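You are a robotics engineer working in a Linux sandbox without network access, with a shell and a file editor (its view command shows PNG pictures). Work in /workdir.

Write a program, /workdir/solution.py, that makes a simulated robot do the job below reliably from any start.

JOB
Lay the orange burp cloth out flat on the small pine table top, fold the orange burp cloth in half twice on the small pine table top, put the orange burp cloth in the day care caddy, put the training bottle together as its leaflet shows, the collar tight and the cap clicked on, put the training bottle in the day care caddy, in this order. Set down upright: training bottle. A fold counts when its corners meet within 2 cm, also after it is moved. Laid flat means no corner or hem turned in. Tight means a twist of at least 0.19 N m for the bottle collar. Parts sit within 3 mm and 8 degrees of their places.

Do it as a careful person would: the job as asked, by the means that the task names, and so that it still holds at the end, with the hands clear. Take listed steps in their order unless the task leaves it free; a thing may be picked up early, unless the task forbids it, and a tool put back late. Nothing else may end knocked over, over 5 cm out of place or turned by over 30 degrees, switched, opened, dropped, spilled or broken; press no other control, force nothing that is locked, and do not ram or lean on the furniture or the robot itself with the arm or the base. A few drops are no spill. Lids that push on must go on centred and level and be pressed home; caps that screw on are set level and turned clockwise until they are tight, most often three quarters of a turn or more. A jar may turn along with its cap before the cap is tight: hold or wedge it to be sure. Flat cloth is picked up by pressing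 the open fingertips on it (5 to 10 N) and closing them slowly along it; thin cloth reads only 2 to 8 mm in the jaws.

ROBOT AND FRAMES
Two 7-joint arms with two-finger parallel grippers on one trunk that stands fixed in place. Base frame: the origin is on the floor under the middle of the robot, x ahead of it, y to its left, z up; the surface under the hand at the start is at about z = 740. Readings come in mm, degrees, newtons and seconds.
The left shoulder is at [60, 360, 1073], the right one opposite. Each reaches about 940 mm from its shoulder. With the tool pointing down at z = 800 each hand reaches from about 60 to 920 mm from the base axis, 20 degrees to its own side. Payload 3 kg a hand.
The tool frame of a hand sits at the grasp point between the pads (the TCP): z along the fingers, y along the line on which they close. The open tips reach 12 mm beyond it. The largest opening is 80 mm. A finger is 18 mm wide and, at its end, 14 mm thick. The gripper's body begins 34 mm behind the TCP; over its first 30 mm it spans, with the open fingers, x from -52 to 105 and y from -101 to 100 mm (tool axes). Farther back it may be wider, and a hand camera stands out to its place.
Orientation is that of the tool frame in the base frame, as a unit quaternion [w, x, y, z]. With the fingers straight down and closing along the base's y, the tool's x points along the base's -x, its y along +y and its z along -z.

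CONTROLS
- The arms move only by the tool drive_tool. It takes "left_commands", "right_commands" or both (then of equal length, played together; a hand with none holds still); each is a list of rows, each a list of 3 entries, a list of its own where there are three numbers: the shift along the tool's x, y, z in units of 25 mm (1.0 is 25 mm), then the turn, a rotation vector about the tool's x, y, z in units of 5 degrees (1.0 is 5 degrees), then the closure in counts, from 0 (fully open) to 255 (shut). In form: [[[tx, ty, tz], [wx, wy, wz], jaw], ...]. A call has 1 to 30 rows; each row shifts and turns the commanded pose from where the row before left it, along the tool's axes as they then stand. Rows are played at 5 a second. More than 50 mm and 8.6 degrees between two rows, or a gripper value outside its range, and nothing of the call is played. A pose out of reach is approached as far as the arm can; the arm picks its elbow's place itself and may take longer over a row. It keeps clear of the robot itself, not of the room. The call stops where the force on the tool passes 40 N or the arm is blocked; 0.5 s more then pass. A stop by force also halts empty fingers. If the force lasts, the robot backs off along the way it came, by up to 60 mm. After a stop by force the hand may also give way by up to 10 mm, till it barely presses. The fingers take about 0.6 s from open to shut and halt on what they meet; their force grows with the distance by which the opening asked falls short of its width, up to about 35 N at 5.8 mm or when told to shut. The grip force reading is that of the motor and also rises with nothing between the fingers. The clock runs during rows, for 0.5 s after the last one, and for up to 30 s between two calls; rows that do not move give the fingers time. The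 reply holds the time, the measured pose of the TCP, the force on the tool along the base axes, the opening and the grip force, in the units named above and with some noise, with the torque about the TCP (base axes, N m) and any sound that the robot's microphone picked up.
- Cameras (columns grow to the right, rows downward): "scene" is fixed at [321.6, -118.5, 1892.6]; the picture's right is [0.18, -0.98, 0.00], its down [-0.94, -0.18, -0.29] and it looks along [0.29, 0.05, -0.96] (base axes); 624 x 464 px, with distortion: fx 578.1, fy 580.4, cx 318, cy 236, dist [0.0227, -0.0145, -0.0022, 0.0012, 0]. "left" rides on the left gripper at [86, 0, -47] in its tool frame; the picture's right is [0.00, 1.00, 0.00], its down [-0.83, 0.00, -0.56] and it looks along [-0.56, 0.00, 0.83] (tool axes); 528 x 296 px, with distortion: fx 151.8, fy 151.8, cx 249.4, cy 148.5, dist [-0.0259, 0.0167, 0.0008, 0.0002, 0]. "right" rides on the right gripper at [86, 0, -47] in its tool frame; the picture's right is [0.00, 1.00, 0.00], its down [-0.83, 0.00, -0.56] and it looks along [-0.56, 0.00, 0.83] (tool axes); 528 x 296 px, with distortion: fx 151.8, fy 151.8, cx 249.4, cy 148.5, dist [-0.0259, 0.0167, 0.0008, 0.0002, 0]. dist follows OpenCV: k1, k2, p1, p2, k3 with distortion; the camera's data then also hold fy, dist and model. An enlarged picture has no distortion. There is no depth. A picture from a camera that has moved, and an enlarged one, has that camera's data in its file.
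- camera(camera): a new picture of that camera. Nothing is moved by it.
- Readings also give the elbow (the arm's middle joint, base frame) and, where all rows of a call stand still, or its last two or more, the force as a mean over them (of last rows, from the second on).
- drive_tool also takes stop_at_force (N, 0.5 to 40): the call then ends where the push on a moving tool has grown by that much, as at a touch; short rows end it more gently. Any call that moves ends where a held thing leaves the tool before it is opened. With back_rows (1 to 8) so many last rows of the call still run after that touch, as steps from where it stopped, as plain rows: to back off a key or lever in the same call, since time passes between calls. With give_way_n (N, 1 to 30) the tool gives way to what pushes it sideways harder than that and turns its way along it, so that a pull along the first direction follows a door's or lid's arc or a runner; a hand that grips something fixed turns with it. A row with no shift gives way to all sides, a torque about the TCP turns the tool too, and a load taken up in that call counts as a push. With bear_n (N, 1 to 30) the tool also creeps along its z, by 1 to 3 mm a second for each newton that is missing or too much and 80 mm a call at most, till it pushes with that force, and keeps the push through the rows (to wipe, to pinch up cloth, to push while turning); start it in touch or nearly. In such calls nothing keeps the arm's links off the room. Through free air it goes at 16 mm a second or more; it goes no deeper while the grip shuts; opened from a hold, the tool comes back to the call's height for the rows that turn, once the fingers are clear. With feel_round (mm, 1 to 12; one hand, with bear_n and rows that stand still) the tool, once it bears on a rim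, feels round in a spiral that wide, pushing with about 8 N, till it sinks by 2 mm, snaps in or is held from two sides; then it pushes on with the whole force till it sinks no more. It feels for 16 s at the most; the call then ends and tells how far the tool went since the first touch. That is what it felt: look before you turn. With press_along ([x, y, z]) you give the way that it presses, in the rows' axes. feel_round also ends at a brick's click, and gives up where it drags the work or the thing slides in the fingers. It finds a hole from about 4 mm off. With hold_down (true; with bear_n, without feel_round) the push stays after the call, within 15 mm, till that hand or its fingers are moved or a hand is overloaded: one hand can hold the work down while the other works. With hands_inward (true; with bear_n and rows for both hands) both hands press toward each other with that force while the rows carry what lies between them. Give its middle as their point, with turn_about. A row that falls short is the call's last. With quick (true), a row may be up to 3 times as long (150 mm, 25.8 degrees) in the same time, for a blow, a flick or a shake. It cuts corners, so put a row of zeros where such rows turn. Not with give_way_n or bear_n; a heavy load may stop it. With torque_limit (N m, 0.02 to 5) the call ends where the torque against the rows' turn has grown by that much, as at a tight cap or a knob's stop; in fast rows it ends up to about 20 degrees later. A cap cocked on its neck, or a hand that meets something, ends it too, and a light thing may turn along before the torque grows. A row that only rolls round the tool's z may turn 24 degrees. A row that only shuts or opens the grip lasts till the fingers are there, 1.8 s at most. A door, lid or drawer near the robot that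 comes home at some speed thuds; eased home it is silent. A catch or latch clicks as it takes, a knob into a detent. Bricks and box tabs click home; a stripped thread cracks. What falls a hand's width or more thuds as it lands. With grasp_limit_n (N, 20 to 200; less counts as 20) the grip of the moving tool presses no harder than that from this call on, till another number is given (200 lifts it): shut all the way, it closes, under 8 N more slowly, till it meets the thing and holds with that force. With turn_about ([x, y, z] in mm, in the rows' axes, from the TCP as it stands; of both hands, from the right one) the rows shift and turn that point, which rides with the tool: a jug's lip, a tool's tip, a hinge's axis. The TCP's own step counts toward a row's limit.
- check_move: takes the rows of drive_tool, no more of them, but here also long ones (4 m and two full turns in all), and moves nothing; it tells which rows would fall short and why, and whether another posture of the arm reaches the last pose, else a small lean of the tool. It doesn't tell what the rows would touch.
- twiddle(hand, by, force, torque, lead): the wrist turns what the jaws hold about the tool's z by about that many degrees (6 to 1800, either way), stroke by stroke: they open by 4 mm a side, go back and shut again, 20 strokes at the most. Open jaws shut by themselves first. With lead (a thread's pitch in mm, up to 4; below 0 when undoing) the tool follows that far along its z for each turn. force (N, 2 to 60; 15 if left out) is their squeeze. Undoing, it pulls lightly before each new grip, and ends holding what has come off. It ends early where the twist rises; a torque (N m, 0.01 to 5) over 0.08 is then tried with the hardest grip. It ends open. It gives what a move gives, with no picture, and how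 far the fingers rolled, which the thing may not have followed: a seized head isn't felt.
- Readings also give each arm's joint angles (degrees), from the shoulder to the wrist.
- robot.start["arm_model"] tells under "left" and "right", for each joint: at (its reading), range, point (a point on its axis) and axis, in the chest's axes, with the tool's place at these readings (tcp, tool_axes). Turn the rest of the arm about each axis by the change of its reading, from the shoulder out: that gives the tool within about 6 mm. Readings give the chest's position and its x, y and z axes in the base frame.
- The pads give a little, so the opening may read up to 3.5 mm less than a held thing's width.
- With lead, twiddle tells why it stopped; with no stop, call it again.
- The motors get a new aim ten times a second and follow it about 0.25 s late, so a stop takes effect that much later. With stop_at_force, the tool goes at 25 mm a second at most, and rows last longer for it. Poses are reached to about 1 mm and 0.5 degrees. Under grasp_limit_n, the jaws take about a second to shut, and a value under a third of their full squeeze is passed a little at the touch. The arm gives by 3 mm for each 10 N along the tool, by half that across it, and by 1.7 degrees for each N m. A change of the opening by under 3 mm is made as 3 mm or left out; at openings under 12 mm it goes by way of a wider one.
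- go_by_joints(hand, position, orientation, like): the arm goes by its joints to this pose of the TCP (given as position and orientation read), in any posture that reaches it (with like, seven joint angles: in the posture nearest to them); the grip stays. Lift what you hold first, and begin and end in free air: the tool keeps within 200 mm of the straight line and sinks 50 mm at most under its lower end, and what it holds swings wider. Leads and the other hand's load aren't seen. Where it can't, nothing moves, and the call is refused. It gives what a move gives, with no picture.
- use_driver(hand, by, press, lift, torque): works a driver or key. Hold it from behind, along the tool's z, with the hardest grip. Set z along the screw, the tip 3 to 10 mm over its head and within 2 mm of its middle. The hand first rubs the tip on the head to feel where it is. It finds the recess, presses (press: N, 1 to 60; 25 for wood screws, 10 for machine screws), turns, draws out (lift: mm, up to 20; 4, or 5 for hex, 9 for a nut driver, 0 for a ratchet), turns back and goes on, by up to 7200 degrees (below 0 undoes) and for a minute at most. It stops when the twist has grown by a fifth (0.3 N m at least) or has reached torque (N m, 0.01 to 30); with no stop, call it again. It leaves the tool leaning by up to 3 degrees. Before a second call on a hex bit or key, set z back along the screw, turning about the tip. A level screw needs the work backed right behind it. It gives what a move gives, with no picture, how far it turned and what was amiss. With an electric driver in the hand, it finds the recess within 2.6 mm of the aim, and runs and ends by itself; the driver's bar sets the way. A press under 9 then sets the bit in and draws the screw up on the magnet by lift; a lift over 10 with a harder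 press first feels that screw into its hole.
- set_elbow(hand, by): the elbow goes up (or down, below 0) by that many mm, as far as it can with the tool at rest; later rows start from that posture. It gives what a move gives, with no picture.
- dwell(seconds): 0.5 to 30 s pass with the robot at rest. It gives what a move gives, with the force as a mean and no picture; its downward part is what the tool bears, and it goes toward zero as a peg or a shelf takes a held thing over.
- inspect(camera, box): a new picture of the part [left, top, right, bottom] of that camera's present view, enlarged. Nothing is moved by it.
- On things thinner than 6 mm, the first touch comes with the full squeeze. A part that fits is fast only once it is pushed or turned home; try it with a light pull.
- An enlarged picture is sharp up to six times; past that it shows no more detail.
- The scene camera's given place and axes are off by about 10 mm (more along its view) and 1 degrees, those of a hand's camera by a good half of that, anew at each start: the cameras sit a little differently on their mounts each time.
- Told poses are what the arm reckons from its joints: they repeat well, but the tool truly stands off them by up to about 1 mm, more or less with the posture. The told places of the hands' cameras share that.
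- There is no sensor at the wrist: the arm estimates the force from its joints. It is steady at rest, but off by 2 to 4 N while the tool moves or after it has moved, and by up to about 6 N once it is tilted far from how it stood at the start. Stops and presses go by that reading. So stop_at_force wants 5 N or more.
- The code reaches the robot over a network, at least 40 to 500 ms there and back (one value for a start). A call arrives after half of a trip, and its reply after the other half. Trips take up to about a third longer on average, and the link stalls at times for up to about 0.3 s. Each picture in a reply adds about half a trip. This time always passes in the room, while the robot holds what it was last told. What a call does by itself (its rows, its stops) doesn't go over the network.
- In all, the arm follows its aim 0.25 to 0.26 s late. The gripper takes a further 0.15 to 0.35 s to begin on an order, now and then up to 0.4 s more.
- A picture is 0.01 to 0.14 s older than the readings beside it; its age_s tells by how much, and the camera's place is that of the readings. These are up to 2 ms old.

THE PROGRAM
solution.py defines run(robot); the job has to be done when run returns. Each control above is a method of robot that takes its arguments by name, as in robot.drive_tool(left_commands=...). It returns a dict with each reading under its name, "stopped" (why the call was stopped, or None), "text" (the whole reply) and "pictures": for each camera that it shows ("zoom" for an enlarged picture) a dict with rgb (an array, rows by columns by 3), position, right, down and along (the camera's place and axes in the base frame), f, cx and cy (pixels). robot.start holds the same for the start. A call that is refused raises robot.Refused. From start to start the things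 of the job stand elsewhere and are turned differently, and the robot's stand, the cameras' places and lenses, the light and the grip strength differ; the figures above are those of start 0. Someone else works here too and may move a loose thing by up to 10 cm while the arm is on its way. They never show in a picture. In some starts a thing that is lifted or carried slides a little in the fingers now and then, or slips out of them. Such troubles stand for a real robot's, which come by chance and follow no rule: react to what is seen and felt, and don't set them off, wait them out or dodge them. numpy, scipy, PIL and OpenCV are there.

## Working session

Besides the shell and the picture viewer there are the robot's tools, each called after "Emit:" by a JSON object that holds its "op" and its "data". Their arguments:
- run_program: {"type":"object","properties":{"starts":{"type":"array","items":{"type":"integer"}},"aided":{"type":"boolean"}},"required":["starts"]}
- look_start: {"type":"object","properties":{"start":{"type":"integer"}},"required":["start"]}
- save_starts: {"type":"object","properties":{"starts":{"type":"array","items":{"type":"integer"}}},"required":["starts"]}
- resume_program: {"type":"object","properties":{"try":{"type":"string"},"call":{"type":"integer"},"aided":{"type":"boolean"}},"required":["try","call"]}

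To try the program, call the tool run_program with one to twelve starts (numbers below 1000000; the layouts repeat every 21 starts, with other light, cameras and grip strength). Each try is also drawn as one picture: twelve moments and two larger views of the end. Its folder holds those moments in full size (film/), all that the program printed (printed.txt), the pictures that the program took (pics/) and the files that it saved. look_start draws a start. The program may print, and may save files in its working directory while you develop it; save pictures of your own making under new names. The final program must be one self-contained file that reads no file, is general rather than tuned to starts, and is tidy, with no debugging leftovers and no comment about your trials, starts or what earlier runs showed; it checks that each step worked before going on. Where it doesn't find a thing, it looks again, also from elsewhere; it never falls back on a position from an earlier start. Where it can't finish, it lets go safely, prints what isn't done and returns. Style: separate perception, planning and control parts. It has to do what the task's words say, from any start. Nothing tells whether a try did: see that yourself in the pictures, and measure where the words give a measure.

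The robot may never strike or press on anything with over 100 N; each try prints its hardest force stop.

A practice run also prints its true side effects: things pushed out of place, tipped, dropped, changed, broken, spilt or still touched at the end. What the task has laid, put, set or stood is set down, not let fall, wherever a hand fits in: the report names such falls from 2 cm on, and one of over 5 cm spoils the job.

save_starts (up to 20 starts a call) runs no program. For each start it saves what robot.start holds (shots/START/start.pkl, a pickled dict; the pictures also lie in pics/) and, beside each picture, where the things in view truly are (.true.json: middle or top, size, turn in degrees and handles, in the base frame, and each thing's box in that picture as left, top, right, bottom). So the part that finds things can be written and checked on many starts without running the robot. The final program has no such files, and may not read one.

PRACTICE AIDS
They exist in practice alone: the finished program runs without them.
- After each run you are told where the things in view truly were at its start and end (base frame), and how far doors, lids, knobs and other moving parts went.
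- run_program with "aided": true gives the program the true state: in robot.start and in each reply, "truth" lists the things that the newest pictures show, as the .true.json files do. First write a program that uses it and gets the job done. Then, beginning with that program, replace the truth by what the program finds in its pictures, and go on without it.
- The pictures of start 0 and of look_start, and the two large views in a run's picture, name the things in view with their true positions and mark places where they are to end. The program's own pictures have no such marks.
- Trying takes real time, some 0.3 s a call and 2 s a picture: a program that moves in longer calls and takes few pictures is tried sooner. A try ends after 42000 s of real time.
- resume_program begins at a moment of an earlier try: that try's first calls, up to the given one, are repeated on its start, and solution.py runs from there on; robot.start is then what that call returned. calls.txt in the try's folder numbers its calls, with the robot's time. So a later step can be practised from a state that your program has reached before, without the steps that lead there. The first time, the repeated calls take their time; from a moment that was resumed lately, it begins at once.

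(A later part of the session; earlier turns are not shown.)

```bash
cd /workdir && cat src/10_base.py src/20_control.py src/60_station.py
```

```text
"""Fold the burp cloth, assemble the training bottle and pack both into the day care caddy.

Millimetres, degrees and newtons in the base frame throughout. A hand's pose is the vector
(x, y, z, yaw, lean_x, lean_y): the fingers point down, are turned by yaw about the vertical,
and the wrist then leans toward (lean_x, lean_y) by that vector's length.
"""
from contextlib import suppress
from dataclasses import dataclass
from functools import cached_property, partial
from itertools import combinations, islice, product, takewhile

import cv2
import numpy as np
from scipy import ndimage, optimize
from scipy.spatial.transform import Rotation

LEFT, RIGHT = "left", "right"
OTHER = {LEFT: RIGHT, RIGHT: LEFT}
TABLE_Z = 740.0
TIP = 12.0
FULL_OPENING = 80.0
SHOULDER = {LEFT: np.array([60.0, 360.0, 1073.0]), RIGHT: np.array([60.0, -360.0, 1073.0])}
CAMERA_ON_TOOL = np.array([86.0, 0.0, -47.0])
CAMERA_AXES = np.array([[0.0, 1.0, 0.0], [-0.827, 0.0, -0.562], [-0.562, 0.0, 0.827]])
TCP_IN_CAMERA = np.array([0.0, 44.7, 87.2])
PADS_IN_CAMERA, PAD_SPACING = np.array([-0.3, 42.2, 85.9]), 87.6
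BEYOND_FINGERS, WHOLE_PICTURE = 0.26, 2.0


class Trouble(Exception):
    """A step did not have its intended effect."""


class Dropped(Trouble):
    """What a hand held has slipped out of it."""


# ======================================================================================
# Geometry
# ======================================================================================

def unit(vector):
    return np.asarray(vector, float) / np.linalg.norm(vector)


def heading(angle):
    return np.array([np.cos(np.radians(angle)), np.sin(np.radians(angle))])


def bearing(vector):
    return np.degrees(np.arctan2(vector[1], vector[0]))


def wrap(angle, around=0.0, period=360.0):
    return (angle - around + period / 2) % period - period / 2 + around


def turned(points, angle):
    """Level points (..., 2) turned about the origin."""
    cos, sin = heading(angle)
    return np.asarray(points, float) @ np.array([[cos, sin], [-sin, cos]])


def pose(xy, z, yaw=0.0, lean=(0.0, 0.0)):
    return np.array([xy[0], xy[1], z, yaw, lean[0], lean[1]], float)


def shifted(start, dx=0.0, dy=0.0, dz=0.0):
    return start + np.array([dx, dy, dz, 0.0, 0.0, 0.0])


def at_height(start, z):
    return shifted(start, dz=z - start[2])


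def leaning(lean):
    return Rotation.from_rotvec([-lean[1], lean[0], 0.0], degrees=True).as_matrix()


def tool_axes(hand_pose):
    """The tool's x, y and z axes as columns."""
    turn = Rotation.from_euler("z", hand_pose[3], degrees=True).as_matrix()
    return leaning(hand_pose[4:6]) @ turn @ np.diag([-1.0, 1.0, -1.0])


def middle_yaw(hand, xy):
    """The middle of the wrist's range of turn when the hand is over xy."""
    return bearing(np.asarray(xy)[:2] - SHOULDER[hand][:2]) + (45.0 if hand == RIGHT else -45.0)


def pose_from_reading(hand, position, quaternion):
    axes = Rotation.from_quat(np.roll(quaternion, -1)).as_matrix()
    up = -axes[:, 2]
    lean = np.degrees(np.arctan2(np.hypot(up[0], up[1]), up[2])) * heading(bearing(up))
    yaw = bearing(-(leaning(lean).T @ axes)[:, 0])
    return pose(position, position[2], wrap(yaw, middle_yaw(hand, position)), lean)


def camera_over(target, distance, yaw, tilt):
    """The pose that puts the hand camera straight over target, the tool tilted to bring it into view."""
    result = pose(target, 0.0, yaw, tilt * heading(yaw))
    result[:3] = np.asarray(target, float) + [0.0, 0.0, distance] - tool_axes(result) @ CAMERA_ON_TOOL
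    return result


def tool_points(model, angles):
    """The TCP and a point on each of the tool's axes, in the chest's frame, at these joint angles."""
    points = np.vstack([model["tcp"], model["tcp"] + 100 * np.array(model["tool_axes"])])
    for angle, at, axis, point in reversed(list(zip(angles, model["at"], model["axis"], model["point"]))):
        points = Rotation.from_rotvec(np.multiply(axis, angle - at), degrees=True).apply(points - point) + point
    return points


def twisted_posture(model, angles, twist):
    """The joint angles that keep the tool in place and have the third joint as near to twist as they can."""
    low, high = np.transpose(model["range"])
    start = tool_points(model, angles)
    guess = np.clip(angles + (twist - angles[2]) * np.array([-1, 0, 1, 0, 0, 0, 0]), low + 3, high - 3)
    return optimize.least_squares(lambda trial: np.r_[(tool_points(model, trial) - start).ravel(), trial[2] - twist],
                                  guess, bounds=(low + 2, high - 2)).x.tolist()


# ======================================================================================
# Control
# ======================================================================================

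class Arms:
    """Drives the hands through poses and keeps the latest readings."""

    ROWS_PER_CALL = 30

    def __init__(self, robot):
        self.robot = robot
        self.readings = dict(robot.start)
        self.asked_opening = {LEFT: FULL_OPENING, RIGHT: FULL_OPENING}

    def pose(self, hand):
        return pose_from_reading(hand, self.readings[hand + "_position"], self.readings[hand + "_orientation"])

    def opening(self, hand):
        return self.readings[hand + "_width"]

    @staticmethod
    def command(shift, turn, opening):
        return [(np.asarray(shift) / 25).tolist(), (np.asarray(turn) / 5).tolist(),
                float(np.clip(255 * (1 - opening / FULL_OPENING), 0, 255))]

    def drive(self, steps, **options):
        """Plays steps, hand -> [(shift, turn, opening)] in the tool's axes; returns why it stopped, or None."""
        for first in range(0, len(next(iter(steps.values()))), self.ROWS_PER_CALL):
            commands = {}
            for hand, rows in steps.items():
                rows = rows[first:first + self.ROWS_PER_CALL]
                commands[hand + "_commands"] = [self.command(*row) for row in rows]
                self.asked_opening[hand] = rows[-1][2]
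            self.readings.update(self.robot.drive_tool(**commands, **options))
            if "left the tool" in (self.readings["stopped"] or ""):
                raise Dropped("something slipped out of a hand")
            if self.readings["stopped"]:
                return self.readings["stopped"]
        return None

    def steps_along(self, hand, track, openings=None):
        track = [self.pose(hand), *track]
        axes = [tool_axes(p) for p in track]
        return [(axes[i].T @ (track[i + 1][:3] - track[i][:3]),
                 Rotation.from_matrix(axes[i].T @ axes[i + 1]).as_rotvec(degrees=True),
                 self.asked_opening[hand] if openings is None else openings[i])
                for i in range(len(track) - 1)]

    def can_follow(self, hand, track):
        track = track[::-(1 + (len(track) - 1) // self.ROWS_PER_CALL)][::-1]
        rows = [self.command(*step) for step in self.steps_along(hand, track)]
        return "fall short" not in self.robot.check_move(**{hand + "_commands": rows})["text"]

    def follow(self, tracks, openings=None, **options):
        """Plays one row for each pose of the tracks, hand -> [pose]."""
        return self.drive({hand: self.steps_along(hand, track, openings) for hand, track in tracks.items()}, **options)

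    def try_move(self, ways, step=40.0, turn=8.0, rest=0, **options):
        """Moves the hands together along straight lines through their waypoints, hand -> [pose]."""
        tracks = {hand: [self.pose(hand)] for hand in ways}
        for goals in zip(*ways.values()):
            changes = [goal - track[-1] for goal, track in zip(goals, tracks.values())]
            count = int(np.ceil(max(max(np.linalg.norm(c[:3]) / step, (abs(c[3]) + np.hypot(*c[4:])) / turn, 1)
                                    for c in changes)))
            for change, track in zip(changes, tracks.values()):
                track.extend([track[-1] + change * i / count for i in range(1, count + 1)])
        return self.follow({hand: track[1:] + track[-1:] * rest for hand, track in tracks.items()}, **options)

    def is_at(self, goals, tolerance):
        misses = [self.pose(hand) - goal for hand, goal in goals.items()]
        return all(np.linalg.norm(miss[:3]) < tolerance and np.linalg.norm(miss[3:]) < tolerance + 1 for miss in misses)

    def move_together(self, goals, step=40.0, tolerance=3.0, **options):
        """Moves the hands straight to their goals, hand -> pose; raises Trouble if they do not get there."""
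        for _ in range(3):
            stopped = self.try_move({hand: [goal] for hand, goal in goals.items()}, step, **options)
            if self.is_at(goals, tolerance):
                return
            if stopped and "reach" not in stopped:
                break
        raise Trouble(f"a hand did not get where it was sent ({stopped or 'out of reach'})")

    def move(self, hand, goal, step=40.0, **options):
        self.move_together({hand: goal}, step, **options)

    def take_posture(self, hand, readings, like):
        """Goes to the pose of these readings in the posture nearest to like, if the arm can."""
        with suppress(self.robot.Refused):
            self.readings.update(self.robot.go_by_joints(hand=hand, position=readings[hand + "_position"],
                                                         orientation=readings[hand + "_orientation"], like=like))

    def straighten(self, hand, twist=-5.0):
        """Undoes, high in the air, the twist that the upper arm gathers and that swings the elbow out."""
        angles = self.readings[hand + "_joint angles"]
        if self.pose(hand)[2] > 930 and abs(angles[2] - twist) > 8:
            self.take_posture(hand, self.readings, twisted_posture(self.robot.start["arm_model"][hand], angles, twist))

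    def hold(self, hands, rows, **options):
        """Rows that stand still, e.g. to let a press build up."""
        return self.drive({h: [((0, 0, 0), (0, 0, 0), self.asked_opening[h])] * rows for h in hands}, **options)

    def set_opening(self, hands, opening, rows=1, **options):
        return self.drive({h: [((0, 0, 0), (0, 0, 0), opening)] * rows for h in hands}, **options)


# ======================================================================================
# The job: looking around and moving about
# ======================================================================================

class Station:
    """The robot at its table, with what it knows of the scene."""

    def __init__(self, robot):
        self.arms = Arms(robot)
        self.eyes = Eyes(robot, self.arms)
        self.scene = None
        self.load = {LEFT: None, RIGHT: None}

    def travel(self, hand, goal, opening=None):
        """Takes a hand to goal past everything on the table; slowly if it carries a part."""
        load, start = self.load[hand], self.arms.pose(hand)
        step = 14.0 if load else 40.0
        boxes = hand_boxes(max(self.arms.opening(hand), opening or 0.0), load)
        route = []
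        if load and start[2] < TABLE_Z + GRIPS[load].height + 2 * CARRY_HEIGHT:
            route = plan_low_carry(self.scene, hand, start, goal, boxes, load)
        route += plan_route(self.scene, hand, [start, *route][-1], goal, boxes, [load])
        if opening is not None:
            self.arms.asked_opening[hand] = opening
        for waypoint in route[:-1]:
            if not self.arms.is_at({hand: waypoint}, 3.0):
                if hand == RIGHT:
                    self.arms.straighten(RIGHT)
                self.arms.move(hand, waypoint, step=step)
        if hand == RIGHT:
            self.arms.straighten(RIGHT)
        self.arms.move(hand, goal, step=step)

    def rest(self, *hands):
        for hand in hands:
            if np.linalg.norm(self.arms.pose(hand) - REST[hand]) > 10:
                self.travel(hand, REST[hand])
                self.arms.straighten(hand)

    def look_down(self, hand, camera_xy, distance, yaw, tilt, *window):
        self.travel(hand, plan_lookout(hand, camera_xy, distance, yaw, tilt), FULL_OPENING)
        return self.eyes.look(hand, *window)

    def calibrate(self):
        """Learns both hand cameras; returns the views taken for that."""
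        hands, pictures = {LEFT: 210.0, RIGHT: -190.0}, {LEFT: [], RIGHT: []}
        self.arms.move_together({hand: pose(self.arms.pose(hand), SAFE_Z) for hand in hands})
        for yaw, tilt in ((0, 22), (-55, 22), (0, 0), (55, 22)):
            self.arms.move_together({hand: camera_over([470.0, y, TABLE_Z], 390.0, yaw, tilt)
                                     for hand, y in hands.items()}, rest=1)
            for hand in hands:
                pictures[hand].append(self.eyes.picture(hand))
        return [view for hand in hands for view in self.eyes.calibrate(hand, pictures[hand])]

    def survey(self):
        views = self.calibrate()
        self.arms.move(LEFT, REST[LEFT])
        table = self.search("table", find_table, views, [(540, -100), (400, 0)], 390.0, 15.0)
        x, y = max(table.low[0] + 130, 440.0), table.centre[1]
        leaflet = self.search("leaflet", lambda seen: find_leaflet(seen[-1:], table), [],
                              [(x, y), (x + 60, y + 60), (x, y - 80)], 390.0, 0.0)
        self.scene = Scene(table, Box(table.centre, np.zeros(2)), leaflet, {})
        self.locate_caddy()
        self.rest(RIGHT)
        self.locate_parts(PARTS)

    def search(self, name, finder, views, lookouts, distance, tilt):
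        """Runs finder on the views at hand, then with more that the right hand takes from high up."""
        for lookout in [None] * bool(views) + lookouts:
            if lookout is not None:
                self.arms.try_move({RIGHT: [camera_over([*lookout, TABLE_Z], distance, 0.0, tilt)]}, rest=1)
                views = views + [self.eyes.look(RIGHT)]
            found = finder(views)
            if found is not None:
                return found
        raise Trouble(f"the {name} was not found")

    def locate_caddy(self):
        table = self.scene.table
        for along, across in ((200, 170), (140, 260), (260, 240)):
            view = self.look_down(RIGHT, np.maximum(table.low + [along, across], [480, -420]), 390.0, 0.0, 22.0)
            caddy = find_caddy([view], table)
            if caddy is not None:
                self.scene.caddy = caddy
                return
        raise Trouble("the caddy was not found")

    def look_into_caddy(self):
        """The cloth as it lies in the caddy."""
        caddy = self.scene.caddy
        for along in (0.3, 0.0, 0.5):
            view = self.look_down(RIGHT, caddy.point(along, 0), 300.0, 90.0, 22.0, caddy.centre, CADDY_SIZE / 2 + 10)
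            cloth = find_cloth(view, caddy.centre, CADDY_SIZE / 2 + 10, {}, CADDY_FLOOR_Z + 6)
            if cloth is not None and caddy.distance(cloth.outline).max() < 0:
                return cloth
        raise Trouble("the cloth does not lie in the caddy")

    def look_across(self, lookouts, distance, half, target=None):
        """Views from over the lookouts, each by the hand on that side, of a target or of what lies under them."""
        views = []
        for lookout in lookouts:
            hand = hand_for(lookout)
            self.rest(OTHER[hand])
            views.append(self.look_down(hand, lookout, distance, REST[hand][3], 20.0,
                                        lookout if target is None else target, half, (TABLE_Z, TABLE_Z + 30)))
        self.rest(RIGHT)
        return views

    def scan_table(self, *first):
        """Views from any lookouts that are to come first, then of the table's left part from other sides each time."""
        offsets = (((170, -170), (340, -170)), ((120, -20), (400, -40)), ((150, -450), (300, -450)))
        for lookouts in (*first, *(self.scene.table.corners[3] + offsets)):
            yield self.look_across(lookouts, 400.0, np.array([280, 240]))

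    def locate_parts(self, parts):
        """Finds upright parts on the table."""
        missing = list(parts)
        for views in self.scan_table():
            missing = [part for part in missing if not self.note_part(views, part, *self.scene.parts_area, 0.3)]
            if not missing:
                return
        raise Trouble(f"the {missing[0].name} was not found standing on the table")

    def find_fallen(self, part):
        """Looks for a part that is not where it was: how it lies, or None once it is noted as standing."""
        marks = [(BELLY, TABLE_Z), (CAP, SEAT_Z[CAP])] if part is WHOLE else [(part, TABLE_Z)]
        table, lost_at = self.scene.table, self.scene.places[part]
        grid = Grid(*((table.low, table.high) if part is WHOLE else self.scene.parts_area), 4.0)
        allowed = partial(self.scene.could_stand, part)
        preference = allowed(grid.xy) * 500 / (500 + np.linalg.norm(grid.xy - lost_at, axis=2))
        for overview in self.scan_table([lost_at]):
            for _ in range(2):
                near, strength = find_patch(overview, marks[-1][0].colour, grid, preference)
                if strength < 0.1:
                    break
                views = self.look_across(near + [(0, 0), (-140, 0), (-20, 90)], 330.0, 35 + 0.8 * part.height, near)
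                if self.note_part(views, part, near - 60, near + 61, 0.55):
                    return None
                lie, match = find_lie(views, part, marks, near, allowed)
                if match > 0.2 and (lie.tilt > 5 or lie.foot[2] > TABLE_Z + 10):
                    return lie
                if self.note_part(views, part, near - 60, near + 61, 0.3):
                    return None
                preference[np.linalg.norm(grid.xy - near, axis=2) < 50] = 0
        raise Trouble(f"the {part.name} was not found on the table")

    def note_part(self, views, part, low, high, least):
        """Notes where a part stands if the views show it well enough between these corners; returns whether they do."""
        scene, marks = self.scene, self.scene.marks(part)
        place, score = find_upright(views, marks, low, high, allowed=partial(scene.could_stand, part))
        against_white = part is BOTTLE and place[1] > scene.table.high[1] - 50
        if score < (0.6 * least if against_white or marks[0][0] is not part else least):
            return False
        scene.places[part] = place
        if scene.ring_z(part):
            scene.handles = find_handles(views, place, scene.ring_z(part))
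        return True

    def sight(self, hand, part):
        """Looks at a part's place from where the hand is; returns whether it stands there, and notes just where."""
        place = self.scene.places[part]
        view = self.eyes.look(hand, place, 62.0, (TABLE_Z, TABLE_Z + part.height))
        return self.note_part([view], part, place - 20, place + 21, 0.3)

    def touch_down(self, hand, lowest, force=5.0, step=1.5):
        """Lowers a hand till it touches something or its TCP is at lowest; returns whether it touched."""
        goal = at_height(self.arms.pose(hand), lowest)
        return self.arms.try_move({hand: [goal]}, step=step, stop_at_force=force) is not None

    def lift(self, hands, by, step=30.0):
        """Takes the push off slowly, then goes straight up."""
        poses = {hand: self.arms.pose(hand) for hand in hands}
        self.arms.try_move({hand: [shifted(p, dz=10)] for hand, p in poses.items()}, step=5.0)
        self.arms.try_move({hand: [shifted(p, dz=by)] for hand, p in poses.items()}, step=step)

    def lift_to(self, hand, z):
        self.lift([hand], max(10.0, z - self.arms.pose(hand)[2]))

    def let_go(self):
        """Sets down whatever the hands hold and takes them clear."""
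        for hand in (LEFT, RIGHT):
            with suppress(Trouble):
                if self.arms.asked_opening[hand] == 0 and self.arms.opening(hand) > 0.6:
                    self.touch_down(hand, TABLE_Z + TIP + 5, force=6.0, step=5.0)
                    self.arms.set_opening([hand], min(self.arms.opening(hand) + 20, FULL_OPENING))
            with suppress(Trouble):
                self.load[hand] = None
                self.lift_to(hand, 980.0)
                if self.scene:
                    self.rest(hand)
```

```bash
cd /workdir && cat src/70_cloth.py; cat dev/slip.py dev/whole.py dev/st.sh dev/q.py
```

```text
# ======================================================================================
# The job: the cloth
# ======================================================================================

STRIP_SIZE = CLOTH_SIZE * [0.5, 1.0]
FOLDED_SIZE = CLOTH_SIZE / 2
STRIP_OVERHANG, STACK_OVERHANG = 14.0, 19.5


class ClothWork:
    """Spreads the cloth, folds it twice and lays it into the caddy."""

    def __init__(self, station):
        self.station, self.arms, self.eyes, self.scene = station, station.arms, station.eyes, station.scene
        self.cloth = None

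    # ---------------------------------------------------------------- looking at it and sliding it

    def look(self, expected=None, yaw=0.0, distance=340.0):
        """Measures the cloth from above: close up where it is expected, else from high over the table."""
        table, places = self.scene.table, self.scene.places
        self.station.rest(LEFT)
        if expected is not None:
            half = (expected.high - expected.low) / 2 + 45
            view = self.station.look_down(RIGHT, expected.centre, distance, yaw, 22.0, expected.centre, half)
            self.cloth = find_cloth(view, expected.centre, half, places)
            if self.cloth is not None:
                return self.cloth
        x, y = max(self.scene.front + 230, 500.0), table.centre[1]
        for lookout in ((x, y), (x - 100, y), (x + 80, y), (x, y - 150), (x, y + 150)):
            view = self.station.look_down(RIGHT, lookout, 440.0, 0.0, 20.0)
            rough = find_cloth(view, table.centre, TABLE_SIZE / 2 + [80, 0], places)
            if rough is not None:
                centre, half = rough.box.centre, (rough.box.high - rough.box.low) / 2 + 25
                self.cloth = find_cloth(self.eyes.look(RIGHT, centre, half), centre, half, places) or rough
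                return self.cloth
        raise Trouble("the cloth was not found")

    def press(self, starts, opening):
        """Sets the fingertips on the cloth, unless a last look shows that it has moved; returns whether it did."""
        for hand in (RIGHT, LEFT):
            if hand in starts:
                self.station.travel(hand, at_height(starts[hand], HOVER_Z), opening)
            else:
                self.station.rest(hand)
        if any(cloth_has_moved(self.eyes.look(hand), self.cloth, start[:2]) for hand, start in starts.items()):
            return False
        self.arms.move_together({hand: shifted(start, dz=36) for hand, start in starts.items()}, step=25.0)
        self.arms.try_move({hand: [shifted(start, dz=12)] for hand, start in starts.items()}, step=8.0)
        for hand in starts:
            self.station.touch_down(hand, ON_CLOTH_Z - 15)
        return True

    def slide(self, ways, opening, step):
        """Presses on the cloth at each way's first pose and slides it through the others; returns whether it did."""
        if not self.press({hand: way[0] for hand, way in ways.items()}, opening):
            return False
        self.arms.hold(ways, 2, bear_n=5)
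        for leg in list(zip(*ways.values()))[1:]:
            goals = {hand: [at_height(p, self.arms.pose(hand)[2])] for hand, p in zip(ways, leg)}
            self.arms.try_move(goals, step=step, turn=4.0, bear_n=5)
        self.station.lift(ways, HOVER_Z - ON_CLOTH_Z)
        return True

    # ---------------------------------------------------------------- spreading it

    def lies_flat(self, least_area):
        corners = self.cloth.corners
        sides = np.linalg.norm(np.roll(corners, -1, axis=0) - corners, axis=1)
        diagonals = np.linalg.norm(corners[:2] - corners[2:], axis=1)
        return (self.cloth.area > least_area * CLOTH_SIZE.prod() and np.abs(sides - np.tile(CLOTH_SIZE, 2)).max() < 8
                and diagonals.min() > np.linalg.norm(CLOTH_SIZE) - 8)

    def lay_flat(self):
        """Pulls opposite corners apart, one diagonal at a time, till the cloth lies flat where it is to be folded."""
        flat = plan_flat_cloth(self.scene)
        self.look()
        for pulls in range(9):
            misses = np.linalg.norm(self.cloth.corners - flat.corners, axis=1)
            in_place = misses.max() < 25 and self.cloth.box.low[1] > flat.low[1] - 9
            if in_place and self.lies_flat(0.968 if pulls < 3 else 0.95):
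                return
            self.slide(plan_spreading(self.scene, self.cloth, flat), 0.0, 6.0)
            self.look(flat, distance=380.0)
        raise Trouble("the cloth did not come to lie flat")

    # ---------------------------------------------------------------- folding it

    def pinch(self, hands, opening):
        """Closes the fingertips along the cloth that they press on; returns whether all hands hold some of it."""
        self.arms.hold(hands, 3, bear_n=11, grasp_limit_n=200)
        for _ in range(4):
            widths = [*np.arange(opening - 8, 1, -8.0), 0.0, 0.0, 0.0, 0.0]
            self.arms.drive({hand: [((0, 0, 0), (0, 0, 0), width) for width in widths] for hand in hands}, bear_n=11)
            opening = max(self.arms.opening(hand) for hand in hands)
            if opening < 4:
                break
        return all(0.6 < self.arms.opening(hand) < 9 for hand in hands)

    def pinched_evenly(self, hand, slack):
        """Whether the two halves reach equally far from the pinch, with no pleat in either."""
        near, far = find_halves(self.eyes.look(hand), self.arms.pose(hand), self.cloth.box.yaw)
        return near + far > 229 - slack and abs(far - near - 6) < 8 + slack

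    def fold_once(self):
        """Lifts the cloth by its middle line and lays the two hanging halves down on each other."""
        for slack in (0.0, 0.0, 1.5, 3.0, 4.5, 6.0):
            ways = plan_first_fold(self.scene, self.cloth)
            if self.press({hand: way[0] for hand, way in ways.items()}, 48.0):
                if self.pinch(ways, 48.0) and all(self.pinched_evenly(hand, slack) for hand in ways):
                    break
                self.arms.set_opening(ways, 64.0, rows=3, bear_n=5)
                self.station.lift(ways, HOVER_Z - ON_CLOTH_Z)
            self.lay_flat()
        else:
            raise Trouble("the cloth could not be pinched up evenly")
        self.arms.try_move({hand: [shifted(way[0], dz=10)] for hand, way in ways.items()}, step=5.0)
        for leg in range(1, len(ways[RIGHT]) - 1):
            self.arms.try_move({hand: [way[leg]] for hand, way in ways.items()}, step=14.0)
        self.arms.set_opening(ways, 14.0)
        self.arms.try_move({hand: way[-1:] for hand, way in ways.items()}, step=6.0)
        self.station.lift(ways, 130.0)
        self.check_fold(self.look(Box(self.cloth.box.centre + [10, 0], STRIP_SIZE)), STRIP_SIZE)

    @staticmethod
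    def check_fold(cloth, size):
        misfit = np.abs(np.sort(cloth.box.size) - size)
        if (misfit > np.maximum(0.085 * size, 20)).any() or cloth.area < 0.85 * size.prod():
            raise Trouble("the corners of the fold do not meet")

    def turn_to_edge(self, turn, wanted):
        """Turns the cloth by about that angle so that it lies lengthways, its hems as far as wanted over the edge."""
        half, caddy_side = self.cloth.box.size.max() / 2, self.scene.caddy.high[1]
        y = plan_edge_place(self.scene)
        pivot = np.array([self.scene.front + max(half, 150.0), max(y, caddy_side + half + 30)])
        for slack in np.arange(2.0, 6.1, 0.5):
            box = self.cloth.box
            turn = wrap(-box.yaw - (0.0 if box.size[0] > box.size[1] else 90.0), turn, 180.0)
            twist = turn + np.clip(0.7 * turn, -4, 4)
            goal = np.array([self.scene.front - wanted + box.size.max() / 2, y])
            if abs(turn) >= 20:
                way, step = [(pivot, 0.1 * twist), (pivot, twist), (goal, twist)], 8.0
            else:
                overhang = self.measure_overhang()
                if max(abs(turn), abs(overhang - wanted)) < slack and abs(box.centre[1] - y) < 20:
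                    return overhang
                goal[0] = box.centre[0] + overhang - wanted
                way, step = [(goal, twist if abs(turn) > 2 else 0.0)], 3.0
            if self.slide({RIGHT: [pose(xy, ON_CLOTH_Z, yaw) for xy, yaw in [(box.centre, 0.0), *way]]}, 78.0, step):
                turn = 0.0
            self.look(Box(goal, np.sort(box.size)[::-1]), 90.0, 280.0)
        raise Trouble("the cloth could not be brought to the table's edge")

    def measure_overhang(self):
        """How far the hems stand out over the front edge, seen from straight above it."""
        edge = np.array([self.scene.front, self.cloth.box.centre[1]])
        lookout = (max(edge[0], 270.0), edge[1])
        view = self.station.look_down(RIGHT, lookout, 230.0, 90.0, 22.0, edge, np.array([60, 135]))
        self.scene.table.centre[0] += find_front_edge(view, self.scene.table, edge[1]) - self.scene.front
        return find_hem(view, np.array([self.scene.front + 60, edge[1]]), 180.0, 100.0) - 60

    def scoop(self, x, y):
        """Grips the hems over the edge at x from below and above; returns where the fingertips are, or None."""
        for roll in (25.0, 22.0, 19.0, 16.0):
            tips = plan_scoop(x, y, roll)
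            way = [scooping(tip, roll, FULL_OPENING) for tip in tips]
            self.station.travel(RIGHT, way[0], FULL_OPENING)
            if self.arms.can_follow(RIGHT, [shifted(p, dx=-4) for p in way]):
                break
        else:
            raise Trouble("the table's front edge is out of reach")
        self.arms.move(RIGHT, way[1], step=20.0)
        if self.arms.try_move({RIGHT: way[2:]}, step=7.0, stop_at_force=12.0) is None:
            widths = list(np.linspace(FULL_OPENING, 0, 9)[1:])
            self.arms.follow({RIGHT: [scooping(tips[-1], roll, w) for w in [FULL_OPENING] * 2 + widths]},
                             widths + [0.0, 0.0], grasp_limit_n=200)
            if 1.0 < self.arms.opening(RIGHT) < 9.0:
                return tips[-1]
            self.arms.set_opening([RIGHT], max(30.0, self.arms.opening(RIGHT)))
        here = self.arms.pose(RIGHT)
        self.arms.try_move({RIGHT: [shifted(here, dx=-6), shifted(here, dx=min(-6.0, way[0][0] - here[0]), dz=15),
                                    way[0]]}, step=10.0)
        return None

    def scoop_at_edge(self, turn, wanted, corner, aside):
        """Turns the hems to the edge and grips them that far left of a corner; returns the tips and the overhang."""
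        for margin in (0.0, 2.0, 3.0):
            overhang = self.turn_to_edge(turn, wanted)
            held = self.scoop(self.scene.front - margin, self.cloth.corners[corner, 1] + aside)
            if held is not None:
                return held, overhang
            turn = 0.0
            self.look(self.cloth.box, 90.0, 280.0)
        raise Trouble("the cloth's hems could not be gripped")

    def fold_again(self):
        """Takes one end of the strip and rolls it over onto the other end."""
        held, overhang = self.scoop_at_edge(90.0, STRIP_OVERHANG, 0, 56.0)
        far_corner = self.cloth.corners[1]
        goal = np.array([far_corner[0] - overhang - 11, far_corner[1] + 53, TABLE_Z + 16])
        self.arms.try_move({RIGHT: plan_second_fold(held, goal)}, step=16.0, turn=7.0)
        self.arms.set_opening([RIGHT], 50.0, rows=2)
        self.arms.try_move({RIGHT: [shifted(self.arms.pose(RIGHT), dx=48)]}, step=7.0)
        self.station.lift([RIGHT], 100.0)
        self.check_fold(self.look(Box(far_corner + [-93, 68], FOLDED_SIZE[::-1]), 90.0, 280.0), FOLDED_SIZE)

    def fold(self):
        self.fold_once()
        self.fold_again()

    # ---------------------------------------------------------------- packing it

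    def pack(self):
        """Takes the folded cloth by all its hems, so that they stay together, and lays it into the caddy."""
        self.station.locate_caddy()
        held, overhang = self.scoop_at_edge(180.0, STACK_OVERHANG, 3, -52.0)
        up = [scooping(held + [ahead, 0, rise], roll)
              for ahead, rise, roll in ((10, 50, 10), (60, 120, 0), (130, 175, 0), (150, 250, 0))]
        self.arms.try_move({RIGHT: up}, step=16.0)
        way = plan_laying_in(self.scene.caddy, FOLDED_SIZE[1] - overhang - 7.5)
        self.arms.straighten(RIGHT)
        self.arms.move(RIGHT, way[0], step=25.0)
        self.arms.straighten(RIGHT)
        self.arms.try_move({RIGHT: way[1:-1]}, step=12.0)
        self.arms.set_opening([RIGHT], 44.0)
        self.arms.try_move({RIGHT: way[-1:]}, step=7.0)
        self.station.lift([RIGHT], 150.0)
        self.check_fold(self.station.look_into_caddy(), FOLDED_SIZE)
        self.scene.cloth_on_table = False
"""resume experiment: let each part go once on the way (simulated slip)"""
from wrap import *
import wrap,whole
def run(robot):
    q=pop(); st=resume(robot,q['run'],q['tag']); b=BottleWork(st); R=wrap.R; a=st.arms
    def drop_each(offs,seed=0):
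        rng=np.random.default_rng(seed); todo=dict(zip(PARTS[1:],offs)); orig=b.bring_over_bottle
        def bring(part,yaw):
            off=todo.pop(part,None)
            if off is None: return orig(part,yaw)
            z=st.scene.stack_top+HEADROOM+GRIPS[part].height
            st.travel(LEFT,pose(st.scene.places[BOTTLE]+off*heading(rng.uniform(20,120)),z,yaw)); a.set_opening([LEFT],80.,rows=6)
            R.camera(camera='left'); t=R.truth[NM[part]]; res(part,'off',off,'->',np.array(t['centre'])-[*st.scene.places[BOTTLE],SEAT_Z[part]+part.height/2],'tilt',t['tilt'])
            raise Dropped('test')
        b.bring_over_bottle=bring
        try: b.assemble(); res('assembled',str([(R.truth[NM[p]]['centre'],R.truth[NM[p]]['tilt']) for p in PARTS]))
        except Trouble as e: res('TROUBLE',str(e))
    exec(q['do'],dict(globals(),st=st,b=b,a=a,R=R,drop_each=drop_each))
from wrap import *
import wrap
def keeping(cls,name,tag):
    fn=getattr(cls,name)
    def w(s,*a,**k):
        r=fn(s,*a,**k); keep(s.station,tag if not a else a[0].name.split()[-1]); return r
    setattr(cls,name,w)
def hooks():
    for c,n,t in((BottleWork,'clear_cloth_zone','cleared'),(ClothWork,'lay_flat','flat'),(ClothWork,'fold_once','fold1'),(ClothWork,'fold_again','fold2'),(ClothWork,'pack','packed'),(BottleWork,'fit',''),(BottleWork,'assemble','assembled')): keeping(c,n,t)
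def run(robot):
    R=setup(robot); hooks(); K.run(R)
#!/bin/bash
# st.sh run from-pattern [exclude-regex]
for d in /workdir/runs/$1*; do echo "== $(basename $d)"; sed -n "/${2:-KEEP cleared}/,\$p" $d/steps.log | grep -Ev "press |KEEP|${3:-zzzz}" | sed -E 's/find_cloth \[[^]]*\] (\[[^]]*\]|450.00) (750.00 )?-> /C /' | cut -c1-${W:-200}; done
import sys,json
a=sys.argv[1:]; json.dump([dict(run=a[i],tag=a[i+1],do=a[i+2]) for i in range(0,len(a),3)],open('/workdir/dev/queue.json','w'))
```

```bash
cd /workdir && cat src/40_things.py; ls runs | tail -8; tail -30 dev/results.txt
```

```text
# ======================================================================================
# Perception: the things of the job
# ======================================================================================

TABLE_SIZE = np.array([720.0, 935.0])
CADDY_SIZE, CADDY_RIM_Z, CADDY_FLOOR_Z, CADDY_WALL = np.array([340.0, 210.0]), 800.0, 744.0, 4.0
LEAFLET_SIZE, LEAFLET_HEIGHT = np.array([192.0, 420.0]), 265.0
CLOTH_SIZE = np.array([272.0, 372.0])
CADDY, PAPER = Colour(120, 22, 0.33, 0.8), Colour(112, 35, 0.18, 0.65)


@dataclass(frozen=True)
class Part:
    """A round part of the bottle. profile lists (radius, height) pairs; span is its farthest reach from its axis."""
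    name: str
    colour: Colour
    profile: tuple
    span: float
    height: float


BOTTLE = Part("bottle", Colour(115, 30, 0.13, 0.42), ((32, 0), (32, 4), (28.8, 76), (20.7, 98)), 32, 98)
BELLY = Part("bottle between band and ring", BOTTLE.colour, ((31, 24), (28.8, 76)), 31, 76)
BAND = Part("name band", Colour(3, 25, 0.35), ((32.7, 0), (32.7, 18)), 33, 18)
RING = Part("handle ring", Colour(-141, 30, 0.25), ((30, 0), (30, 5)), 58, 34)
HANDLES = Part("handles", RING.colour, ((42, 6), (55, 16), (58, 34)), 58, 34)
VENT = Part("air vent", Colour(130, 20, 0.6), ((16.5, 0), (20.5, 10), (20.5, 12), (11.5, 22)), 21, 22)
NIPPLE = Part("nipple", Colour(-70, 18, 0.19),
              ((20.5, 0), (20.5, 2.5), (16.5, 2.6), (15, 11), (11, 18), (5.4, 23), (5.7, 34)), 21, 37)
COLLAR = Part("collar", Colour(75, 20, 0.55), ((26.2, 0), (26.2, 18), (22.4, 24)), 27, 24)
CAP = Part("cap", Colour(66, 25, 0.22, 0.82), ((25.5, 0), (25.5, 12), (17, 43)), 27, 43)
PARTS = (BOTTLE, BAND, RING, VENT, NIPPLE, COLLAR, CAP)
SEAT_Z = {BAND: 744.0, RING: 818.0, VENT: 828.0, NIPPLE: 840.0, COLLAR: 825.5, CAP: 844.0}
WHOLE = Part("training bottle", BOTTLE.colour, ((32, 0), (33, 22), (30, 83), (26, 116), (17, 147)), 58, 147)


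@dataclass
class Box:
    """A level rectangle."""
    centre: np.ndarray
    size: np.ndarray
    yaw: float = 0.0

    def point(self, along, across):
        """The point at these fractions, from -1 to 1, of the half size."""
        return self.centre + turned(np.stack(np.broadcast_arrays(along, across), -1) * self.size / 2, self.yaw)

    def distance(self, xy):
        """How far points lie outside the rectangle; below 0 inside it."""
        beyond = np.abs(turned(np.asarray(xy) - self.centre, -self.yaw)) - self.size / 2
        return np.linalg.norm(np.maximum(beyond, 0), axis=-1) + np.minimum(beyond.max(-1), 0)

    @property
    def corners(self):
        return self.point(np.array([-1, 1, 1, -1]), np.array([-1, -1, 1, 1]))

    @property
    def low(self):
        return self.corners.min(0)

    @property
    def high(self):
        return self.corners.max(0)


def mean_of_seen(values, least, axis=-1):
    """The mean of the values that are not NaN; NaN where those are fewer than least."""
    seen = np.isfinite(values).sum(axis)
    return np.where(seen >= least, np.nansum(values, axis) / np.maximum(seen, 1), np.nan)


def top_view(views, images, grid, z=TABLE_Z):
    """The mean of the views' images over a grid; NaN where no view reaches."""
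    return mean_of_seen(np.array([view.sample(image, grid.xy, z) for view, image in zip(views, images)]), 1, axis=0)


def blurred(view, image, xy, z, millimetres):
    sigma = millimetres * view.focal[0] / np.linalg.norm(view.centre - [*xy, z])
    return cv2.GaussianBlur(image.astype(np.float32), (0, 0), max(sigma, 0.3))


def edge_contrast(view, image, points, normals, z, margin, lowest=BEYOND_FINGERS):
    """The mean drop of image across an outline of points (..., n, 2) with outward normals."""
    contrast = (view.sample(image, points - margin * normals, z, lowest)
                - view.sample(image, points + margin * normals, z, lowest))
    return mean_of_seen(contrast, 0.6 * points.shape[-2])


def find_step(profile, positions):
    """Where a profile rises most steeply, and by how much."""
    rise = np.nan_to_num(np.convolve(profile, [1, 1, 1, 0, -1, -1, -1], "same") / 3)
    rise[:3] = rise[-3:] = 0
    peak = rise.argmax()
    weights = np.maximum(rise - 0.5 * rise[peak], 0) * (np.abs(np.arange(len(rise)) - peak) < 4)
    return np.sum(weights * positions) / max(weights.sum(), 1e-9), rise[peak]


def find_table(views):
    """The pine top, from its front edge and its left edge."""
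    grid = Grid((120, -520), (1000, 620), 2.0)
    wood = top_view(views, [view.wooden for view in views], grid)
    middle = np.abs(grid.xy[0, :, 1]) < 280
    front, front_step = find_step(mean_of_seen(wood[:, middle], 40), grid.xy[:, 0, 0])
    near = (grid.xy[:, 0, 0] > front + 10) & (grid.xy[:, 0, 0] < front + 380)
    left, left_step = find_step(-mean_of_seen(wood[near][:, grid.xy[0, :, 1] > 150], 40, axis=0),
                                grid.xy[0, grid.xy[0, :, 1] > 150, 1])
    if min(front_step, left_step) < 0.3:
        return None
    return Box(np.array([front, left]) + TABLE_SIZE * [0.5, -0.5], TABLE_SIZE)


def find_front_edge(view, table, y):
    """The x of the table's front edge, from a close view of its bare stretches near y."""
    grid = Grid((table.low[0] - 20, y - 140), (table.low[0] + 20, y + 140), 0.8)
    covered = np.nan_to_num(view.sample(view.cloth, grid.xy)).max(0) > 0.5
    wood = view.sample(view.wooden, grid.xy)[:, ~ndimage.binary_dilation(covered, iterations=12)]
    edge, step = find_step(mean_of_seen(wood, 20), grid.xy[:, 0, 0])
    return edge if step > 0.3 else table.low[0]


def fit_box(views, images, start, outline, z, reach, swing):
    """Shifts and turns the rectangle start till the images drop along outline: (fractions, outward normals)."""
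    box, (fractions, normals) = start, outline
    for pitch, turn in ((8.0, 3.0), (2.0, 1.0), (0.7, 0.3)):
        grid, margin = Grid.around(box.centre, reach, pitch), max(pitch, 2.0)
        smooth = [blurred(view, image, box.centre, z, 0.6 * margin) for view, image in zip(views, images)]
        fits = []
        for yaw in box.yaw + np.arange(-swing, swing + turn / 2, turn):
            points = grid.xy[..., None, :] + turned(fractions * box.size / 2, yaw)
            scores = [edge_contrast(view, image, points, turned(normals, yaw), z, margin)
                      for view, image in zip(views, smooth)]
            fits.append((*grid.best(mean_of_seen(np.array(scores), (len(views) + 1) // 2, axis=0)), yaw))
        centre, score, yaw = max(fits, key=lambda fit: np.nan_to_num(fit[1]))
        box, reach, swing = Box(centre, box.size, yaw), 1.5 * pitch, turn
    return box if score > 0.2 else None


def sides(*spans):
    """The outline for fit_box from (outward normal, from, to) for each side that is to be used."""
    points = [np.array(normal) + np.outer(np.linspace(a, b, int(12 * (b - a)) + 2), np.abs(normal[::-1]))
              for normal, a, b in spans]
    return np.concatenate(points), np.concatenate([np.tile(s[0], (len(p), 1)) for s, p in zip(spans, points)])


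def find_caddy(views, table):
    images = [view.likeness(CADDY) for view in views]
    grid = Grid(table.low, table.high, 5.0)
    filled = ndimage.uniform_filter(np.nan_to_num(top_view(views, images, grid, CADDY_RIM_Z)), CADDY_SIZE // 5,
                                    mode="constant")
    start = Box(grid.best(np.where(grid.xy[..., 1] < table.centre[1] - 100, filled, 0))[0], CADDY_SIZE)
    outline = sides(((0, 1), -0.8, 0.8), ((0, -1), -0.8, 0.8), ((1, 0), -0.7, 0.7), ((-1, 0), -0.7, 0.7))
    return fit_box(views, images, start, outline, CADDY_RIM_Z, 56.0, 24.0)


def find_leaflet(views, table):
    """The footprint of the standing leaflet, from its lower front edge."""
    start = Box(table.centre + [200.0, 0.0], LEAFLET_SIZE)
    outline = sides(((-1, 0), -0.98, 0.98), ((0, 1), -0.95, -0.8), ((0, -1), -0.95, -0.8))
    return fit_box(views, [view.likeness(PAPER) for view in views], start, outline, TABLE_Z, 160.0, 21.0)


def outline_match(view, image, part, places, base_z, margin, lowest=BEYOND_FINGERS):
    """How well image draws the outline of a part that stands at base_z, for each of its places (..., 2)."""
    radii, heights = np.array(part.profile, float).T
    drop = view.centre[2] - base_z
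    gains = drop / np.maximum(drop - heights, 1.0)
    normals = heading(np.arange(0.0, 360.0, 15.0)).T
    offsets = places - view.centre[:2]
    outermost = (gains * ((offsets @ normals.T)[..., None] + radii)).argmax(-1)
    rim = view.centre[:2] + gains[outermost, None] * (offsets[..., None, :] + radii[outermost, None] * normals)
    return edge_contrast(view, image, rim, normals, base_z, margin, lowest)


def find_upright(views, marks, low, high, lowest=BEYOND_FINGERS, allowed=None):
    """The axis of a stack of (part, base height) at an allowed place between low and high, and how well it fits."""
    layers = [(view, view.likeness(part.colour), part, z) for view in views for part, z in marks]
    grid = Grid(low, high, 4.0)
    for margin in (4.0, 1.5):
        middle = grid.xy.mean((0, 1))
        scores = [outline_match(view, blurred(view, image, middle, z, 0.6 * margin), part, grid.xy, z, margin, lowest)
                  for view, image, part, z in layers]
        scores = mean_of_seen(np.array(scores), (len(layers) + 1) // 2, axis=0)
        place, score = grid.best(np.where(allowed(grid.xy), scores, np.nan) if allowed else scores)
        grid = Grid.around(place, 5.0, 0.25)
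    return place, np.nan_to_num(score)


def find_handles(views, place, base_z=TABLE_Z):
    """The direction of the ring's handles, as a bearing."""
    angles, scores = np.arange(0.0, 180.0, 2.0), []
    for view in views:
        image = blurred(view, view.likeness(RING.colour), place, base_z, 1.5)
        scores += [view.sample(image, place + radius * heading(angles).T, base_z + height)
                   for radius, height in ((36, 4), (-36, 4), (42, 6), (-42, 6))]
    return angles[np.nan_to_num(scores).sum(0).argmax()]


@dataclass
class Lie:
    """How a part rests: the middle of its foot, and the tilt of its axis from upright toward a bearing."""
    foot: np.ndarray
    tilt: float
    toward: float

    @classmethod
    def resting(cls, part, middle, tilt, toward, base_z=TABLE_Z):
        lie = cls(np.zeros(3), tilt, toward)
        lie.foot = np.array([*(middle - lie.on_axis(part.height / 2)[:2]), base_z - lie.circles(part)[..., 2].min()])
        return lie

    @cached_property
    def turn(self):
        return leaning(self.tilt * heading(self.toward))

    def on_axis(self, height):
        return self.foot + height * self.turn[:, 2]

    def circles(self, part, seat=0.0):
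        """Points around each circle of the profile of a part that sits that far up the axis, (circles, points, 3)."""
        around = heading(np.arange(0.0, 360.0, 15.0)).T @ self.turn[:, :2].T
        return np.array([self.on_axis(seat + height) + radius * around for radius, height in part.profile])


def find_patch(views, colour, grid, preference):
    """The place on a grid that best has a colour, and how strongly it has it."""
    seen = top_view(views, [view.likeness(colour) for view in views], grid, TABLE_Z + 25)
    return grid.best(ndimage.gaussian_filter(np.nan_to_num(seen) * preference, 12 / grid.pitch))


def silhouette(view, circles, grid, z):
    """What a round body hides from the camera of a grid at height z."""
    rays = circles - view.centre
    hidden = view.centre[:2] + rays[..., :2] * (z - view.centre[2]) / rays[..., 2:]
    pixels = np.round(16 * (hidden - grid.low) / grid.pitch).astype(np.int32)[..., ::-1]
    mask = np.zeros(grid.xy.shape[:2], np.float32)
    for pair in zip(pixels, pixels[1:]):
        cv2.fillConvexPoly(mask, cv2.convexHull(np.concatenate(pair)), 1.0, shift=4)
    return mask


def find_lie(views, part, marks, near, allowed):
    """How a part rests near a place, by the silhouettes of its marks (part, base height), and how well that fits."""
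    z, pitch, slack = TABLE_Z + 25, (part.height + 30) / 60, 24
    tries = [(tilt, toward, TABLE_Z) for tilt in range(15, 180, 15) for toward in range(0, 360, 15)]
    tries += [(tilt, 0, TABLE_Z + raised) for tilt in (0, 180) for raised in (0, 18)]
    for _ in range(3):
        grid, wider = (Grid.around(near, cells * pitch, pitch) for cells in (60, 60 + slack))
        layers = [(view, mark, seat - TABLE_Z,
                   np.nan_to_num(view.sample(view.likeness(mark.colour), wider.xy, z) * allowed(wider.xy) - 0.5))
                  for view in views for mark, seat in marks]
        fits = []
        for tilt, toward, base_z in tries:
            lie = Lie.resting(part, near, tilt, toward, base_z)
            masks = [silhouette(view, lie.circles(mark, seat), grid, z) for view, mark, seat, _ in layers]
            scores = sum(cv2.matchTemplate(layer[3], mask, cv2.TM_CCORR) for layer, mask in zip(layers, masks))
            place, score = Grid.around(near, slack * pitch, pitch).best(scores)
            fits.append((score, 2 * score / np.sum(masks), place, (tilt, toward, base_z)))
        fits.sort(key=lambda fit: -fit[0])
        _, match, near, best = fits[0]
        tilt, toward, base_z = best
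        tries = [fit[3] for fit in fits[:30]] + [(tilt + a, toward + b, base_z + c) for a, b, c in product(
            (-5, 0, 5), (-5, 0, 5), (0, 6)) if 0 <= tilt + a <= 180]
    return Lie.resting(part, near, *best), match


@dataclass
class Cloth:
    """The cloth as seen from above. Its corners run near right, far right, far left, near left."""
    outline: np.ndarray
    area: float
    box: Box
    corners: np.ndarray


def find_cloth(view, centre, half, places, z=TABLE_Z + 3):
    """The cloth, if all of it is in view within half of centre; places tells where parts of a like colour stand."""
    grid = Grid.around(centre, half, 1.0)
    likeness = view.sample(view.cloth, grid.xy, z)
    for part in {BAND, NIPPLE} & set(places):
        likeness[np.linalg.norm(grid.xy - places[part], axis=2) < part.span + 8] *= 0
    mask = cv2.morphologyEx((np.nan_to_num(likeness) > 0.5).astype(np.uint8), cv2.MORPH_OPEN, np.ones((3, 3)))
    mask = cv2.morphologyEx(mask, cv2.MORPH_CLOSE, cv2.getStructuringElement(cv2.MORPH_ELLIPSE, (13, 13)))
    contours = cv2.findContours(mask, cv2.RETR_EXTERNAL, cv2.CHAIN_APPROX_NONE)[0]
    contour = max(contours, key=cv2.contourArea, default=None)
    if contour is None or cv2.contourArea(contour) < 0.1 * CLOTH_SIZE.prod():
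        return None
    unseen = ndimage.binary_dilation(np.isnan(likeness), iterations=3, border_value=1)
    if unseen[contour[:, 0, 1], contour[:, 0, 0]].any():
        return None
    outline = grid.locate(contour)
    middle, size, angle = cv2.minAreaRect(outline.astype(np.float32))
    yaw = wrap(angle, period=90.0)
    box = Box(np.array(middle), np.array(size if abs(wrap(angle - yaw, period=180.0)) < 45 else size[::-1]), yaw)
    return Cloth(outline, cv2.contourArea(contour), box, find_corners(outline))


def find_corners(outline):
    """The ends of the longest diagonal and the points farthest from it on either side."""
    hull = cv2.convexHull(outline.astype(np.float32))[:, 0].astype(float)
    lengths = np.linalg.norm(hull[:, None] - hull, axis=2)
    first, second = hull[list(np.unravel_index(lengths.argmax(), lengths.shape))]
    aside = (hull - first) @ turned(second - first, 90.0)
    corners = np.array([first, hull[aside.argmin()], second, hull[aside.argmax()]])
    offsets = corners - corners.mean(0)
    return np.roll(corners, -np.argmin([abs(wrap(bearing(o) + 135.0)) for o in offsets]), axis=0)


def lane(start, direction, steps, width):
    """Points in lines side by side that run from start in a direction, (lines, steps, 2)."""
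    return start + turned(np.stack(np.meshgrid(steps, np.arange(-width / 2, width / 2, 0.5)), -1), direction)


def find_hem(view, start, direction, width):
    """How far the cloth reaches from start in a direction, as a mean over a lane of that width."""
    steps = np.arange(0.0, 150.0, 0.5)
    seen = np.nan_to_num(view.sample(view.cloth, lane(start, direction, steps, width), TABLE_Z + 2, WHOLE_PICTURE))
    strips = np.array([strip.mean(0) for strip in np.array_split(seen, 5)])
    return steps[np.cumsum(strips - 0.5, axis=1).argmax(1)].mean()


def find_halves(view, pinch, direction):
    """How far the cloth reaches back and ahead from a pinching hand's pose, in a lane that the caddy does not hide."""
    steps = np.arange(70.0, 150.0)
    for inset in (14, 22, 30, 38):
        lanes = np.array([lane(pinch[:2] + inset * heading(pinch[3]), direction + turn, steps, 16.0)
                          for turn in (180.0, 0.0)])
        if np.nan_to_num(view.sample(view.likeness(CADDY), lanes, TABLE_Z + 2, WHOLE_PICTURE)).mean() < 0.03:
            break
    seen = view.sample(view.redness.clip(-0.03, 0.17), lanes, TABLE_Z + 2, WHOLE_PICTURE)
    return [find_step(-profile, steps)[0] for profile in mean_of_seen(seen, 8, axis=1)]


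def cloth_has_moved(view, cloth, centre):
    """Whether the cloth's outline near centre differs from what it was."""
    grid = Grid.around(centre, 90.0, 3.0)
    seen = view.sample(view.cloth, grid.xy, TABLE_Z + 3)
    known = np.zeros(seen.shape, np.uint8)
    cv2.fillPoly(known, [np.round((cloth.outline - grid.low) / grid.pitch).astype(np.int32)[:, ::-1]], 1)
    missing = ndimage.binary_erosion(known, iterations=3, border_value=1) & (seen < 0.2)
    extra = ~ndimage.binary_dilation(known, iterations=8) & (seen > 0.8)
    return ndimage.binary_opening(missing | extra, iterations=1).sum() * grid.pitch ** 2 > 500
131_start260
131_start261
131_start262
131_start263
132_start226
133_start226
134_start258
135_start258
125 air vent TROUBLE a hand did not get where it was sent (out of reach)
125 collar tilt 0 err [ 1.  -0.9] looks 3
125 bottle TROUBLE a hand did not get where it was sent (out of reach)
126 training bottle TROUBLE a hand did not get where it was sent (out of reach)
127 cap tilt 0 err [2.  0.9] looks 2
127 air vent TROUBLE a hand did not get where it was sent (out of reach)
127 bottle tilt 0 err [ 0.5 -0.1] looks 3
127 name band TROUBLE the name band cannot be reached
127 handle ring TROUBLE a hand did not get where it was sent (out of reach)
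128 training bottle TROUBLE there is no way to stand the training bottle up
129 training bottle tilt 0 err [1.3 0.1] looks 2
129 packed {'name': 'training bottle', 'centre': [445.0, -396.0, 793.0], 'size': [64.0, 64.0, 98.0], 'yaw': -166.0, 'tilt': 0, 'foot_top_z': [744.0, 842.0]}
130 air vent tilt 0 err [ 1.3 -0.4] looks 0
130 handle ring tilt 0 err [ 0.8 -0.4] looks 0
130 name band tilt 180 err [ 1.  -0.9] looks 0
132 name band off 12 -> [  1.6  12.2 120. ] tilt 0
132 handle ring off 8 -> [ 96.9  15.2 -78. ] tilt 0
132 air vent off 8 -> [1.1 0.8 8. ] tilt 30
132 TROUBLE there is no way to stand the air vent up
133 name band off 22 -> [-49.4  85.2  20. ] tilt 90
133 handle ring off 16 -> [-250.9  240.5 -817. ] tilt 3
133 TROUBLE the handle ring was not found on the table
134 name band off 7 -> [ 0.1  4.9 63. ] tilt 19
134 handle ring off 3 -> [-26.6  57.4 -78. ] tilt 0
134 TROUBLE the handle ring cannot be reached
135 name band off 4 -> [ 0.5  5.1 63. ] tilt 21
135 handle ring off 6 -> [-107.7    0.1  -78. ] tilt 0
135 air vent off 4 -> [ 7.  10.6 10. ] tilt 0
135 collar off 14 -> [ 6.   8.1 25.5] tilt 36
135 TROUBLE there is no way to stand the collar up
```

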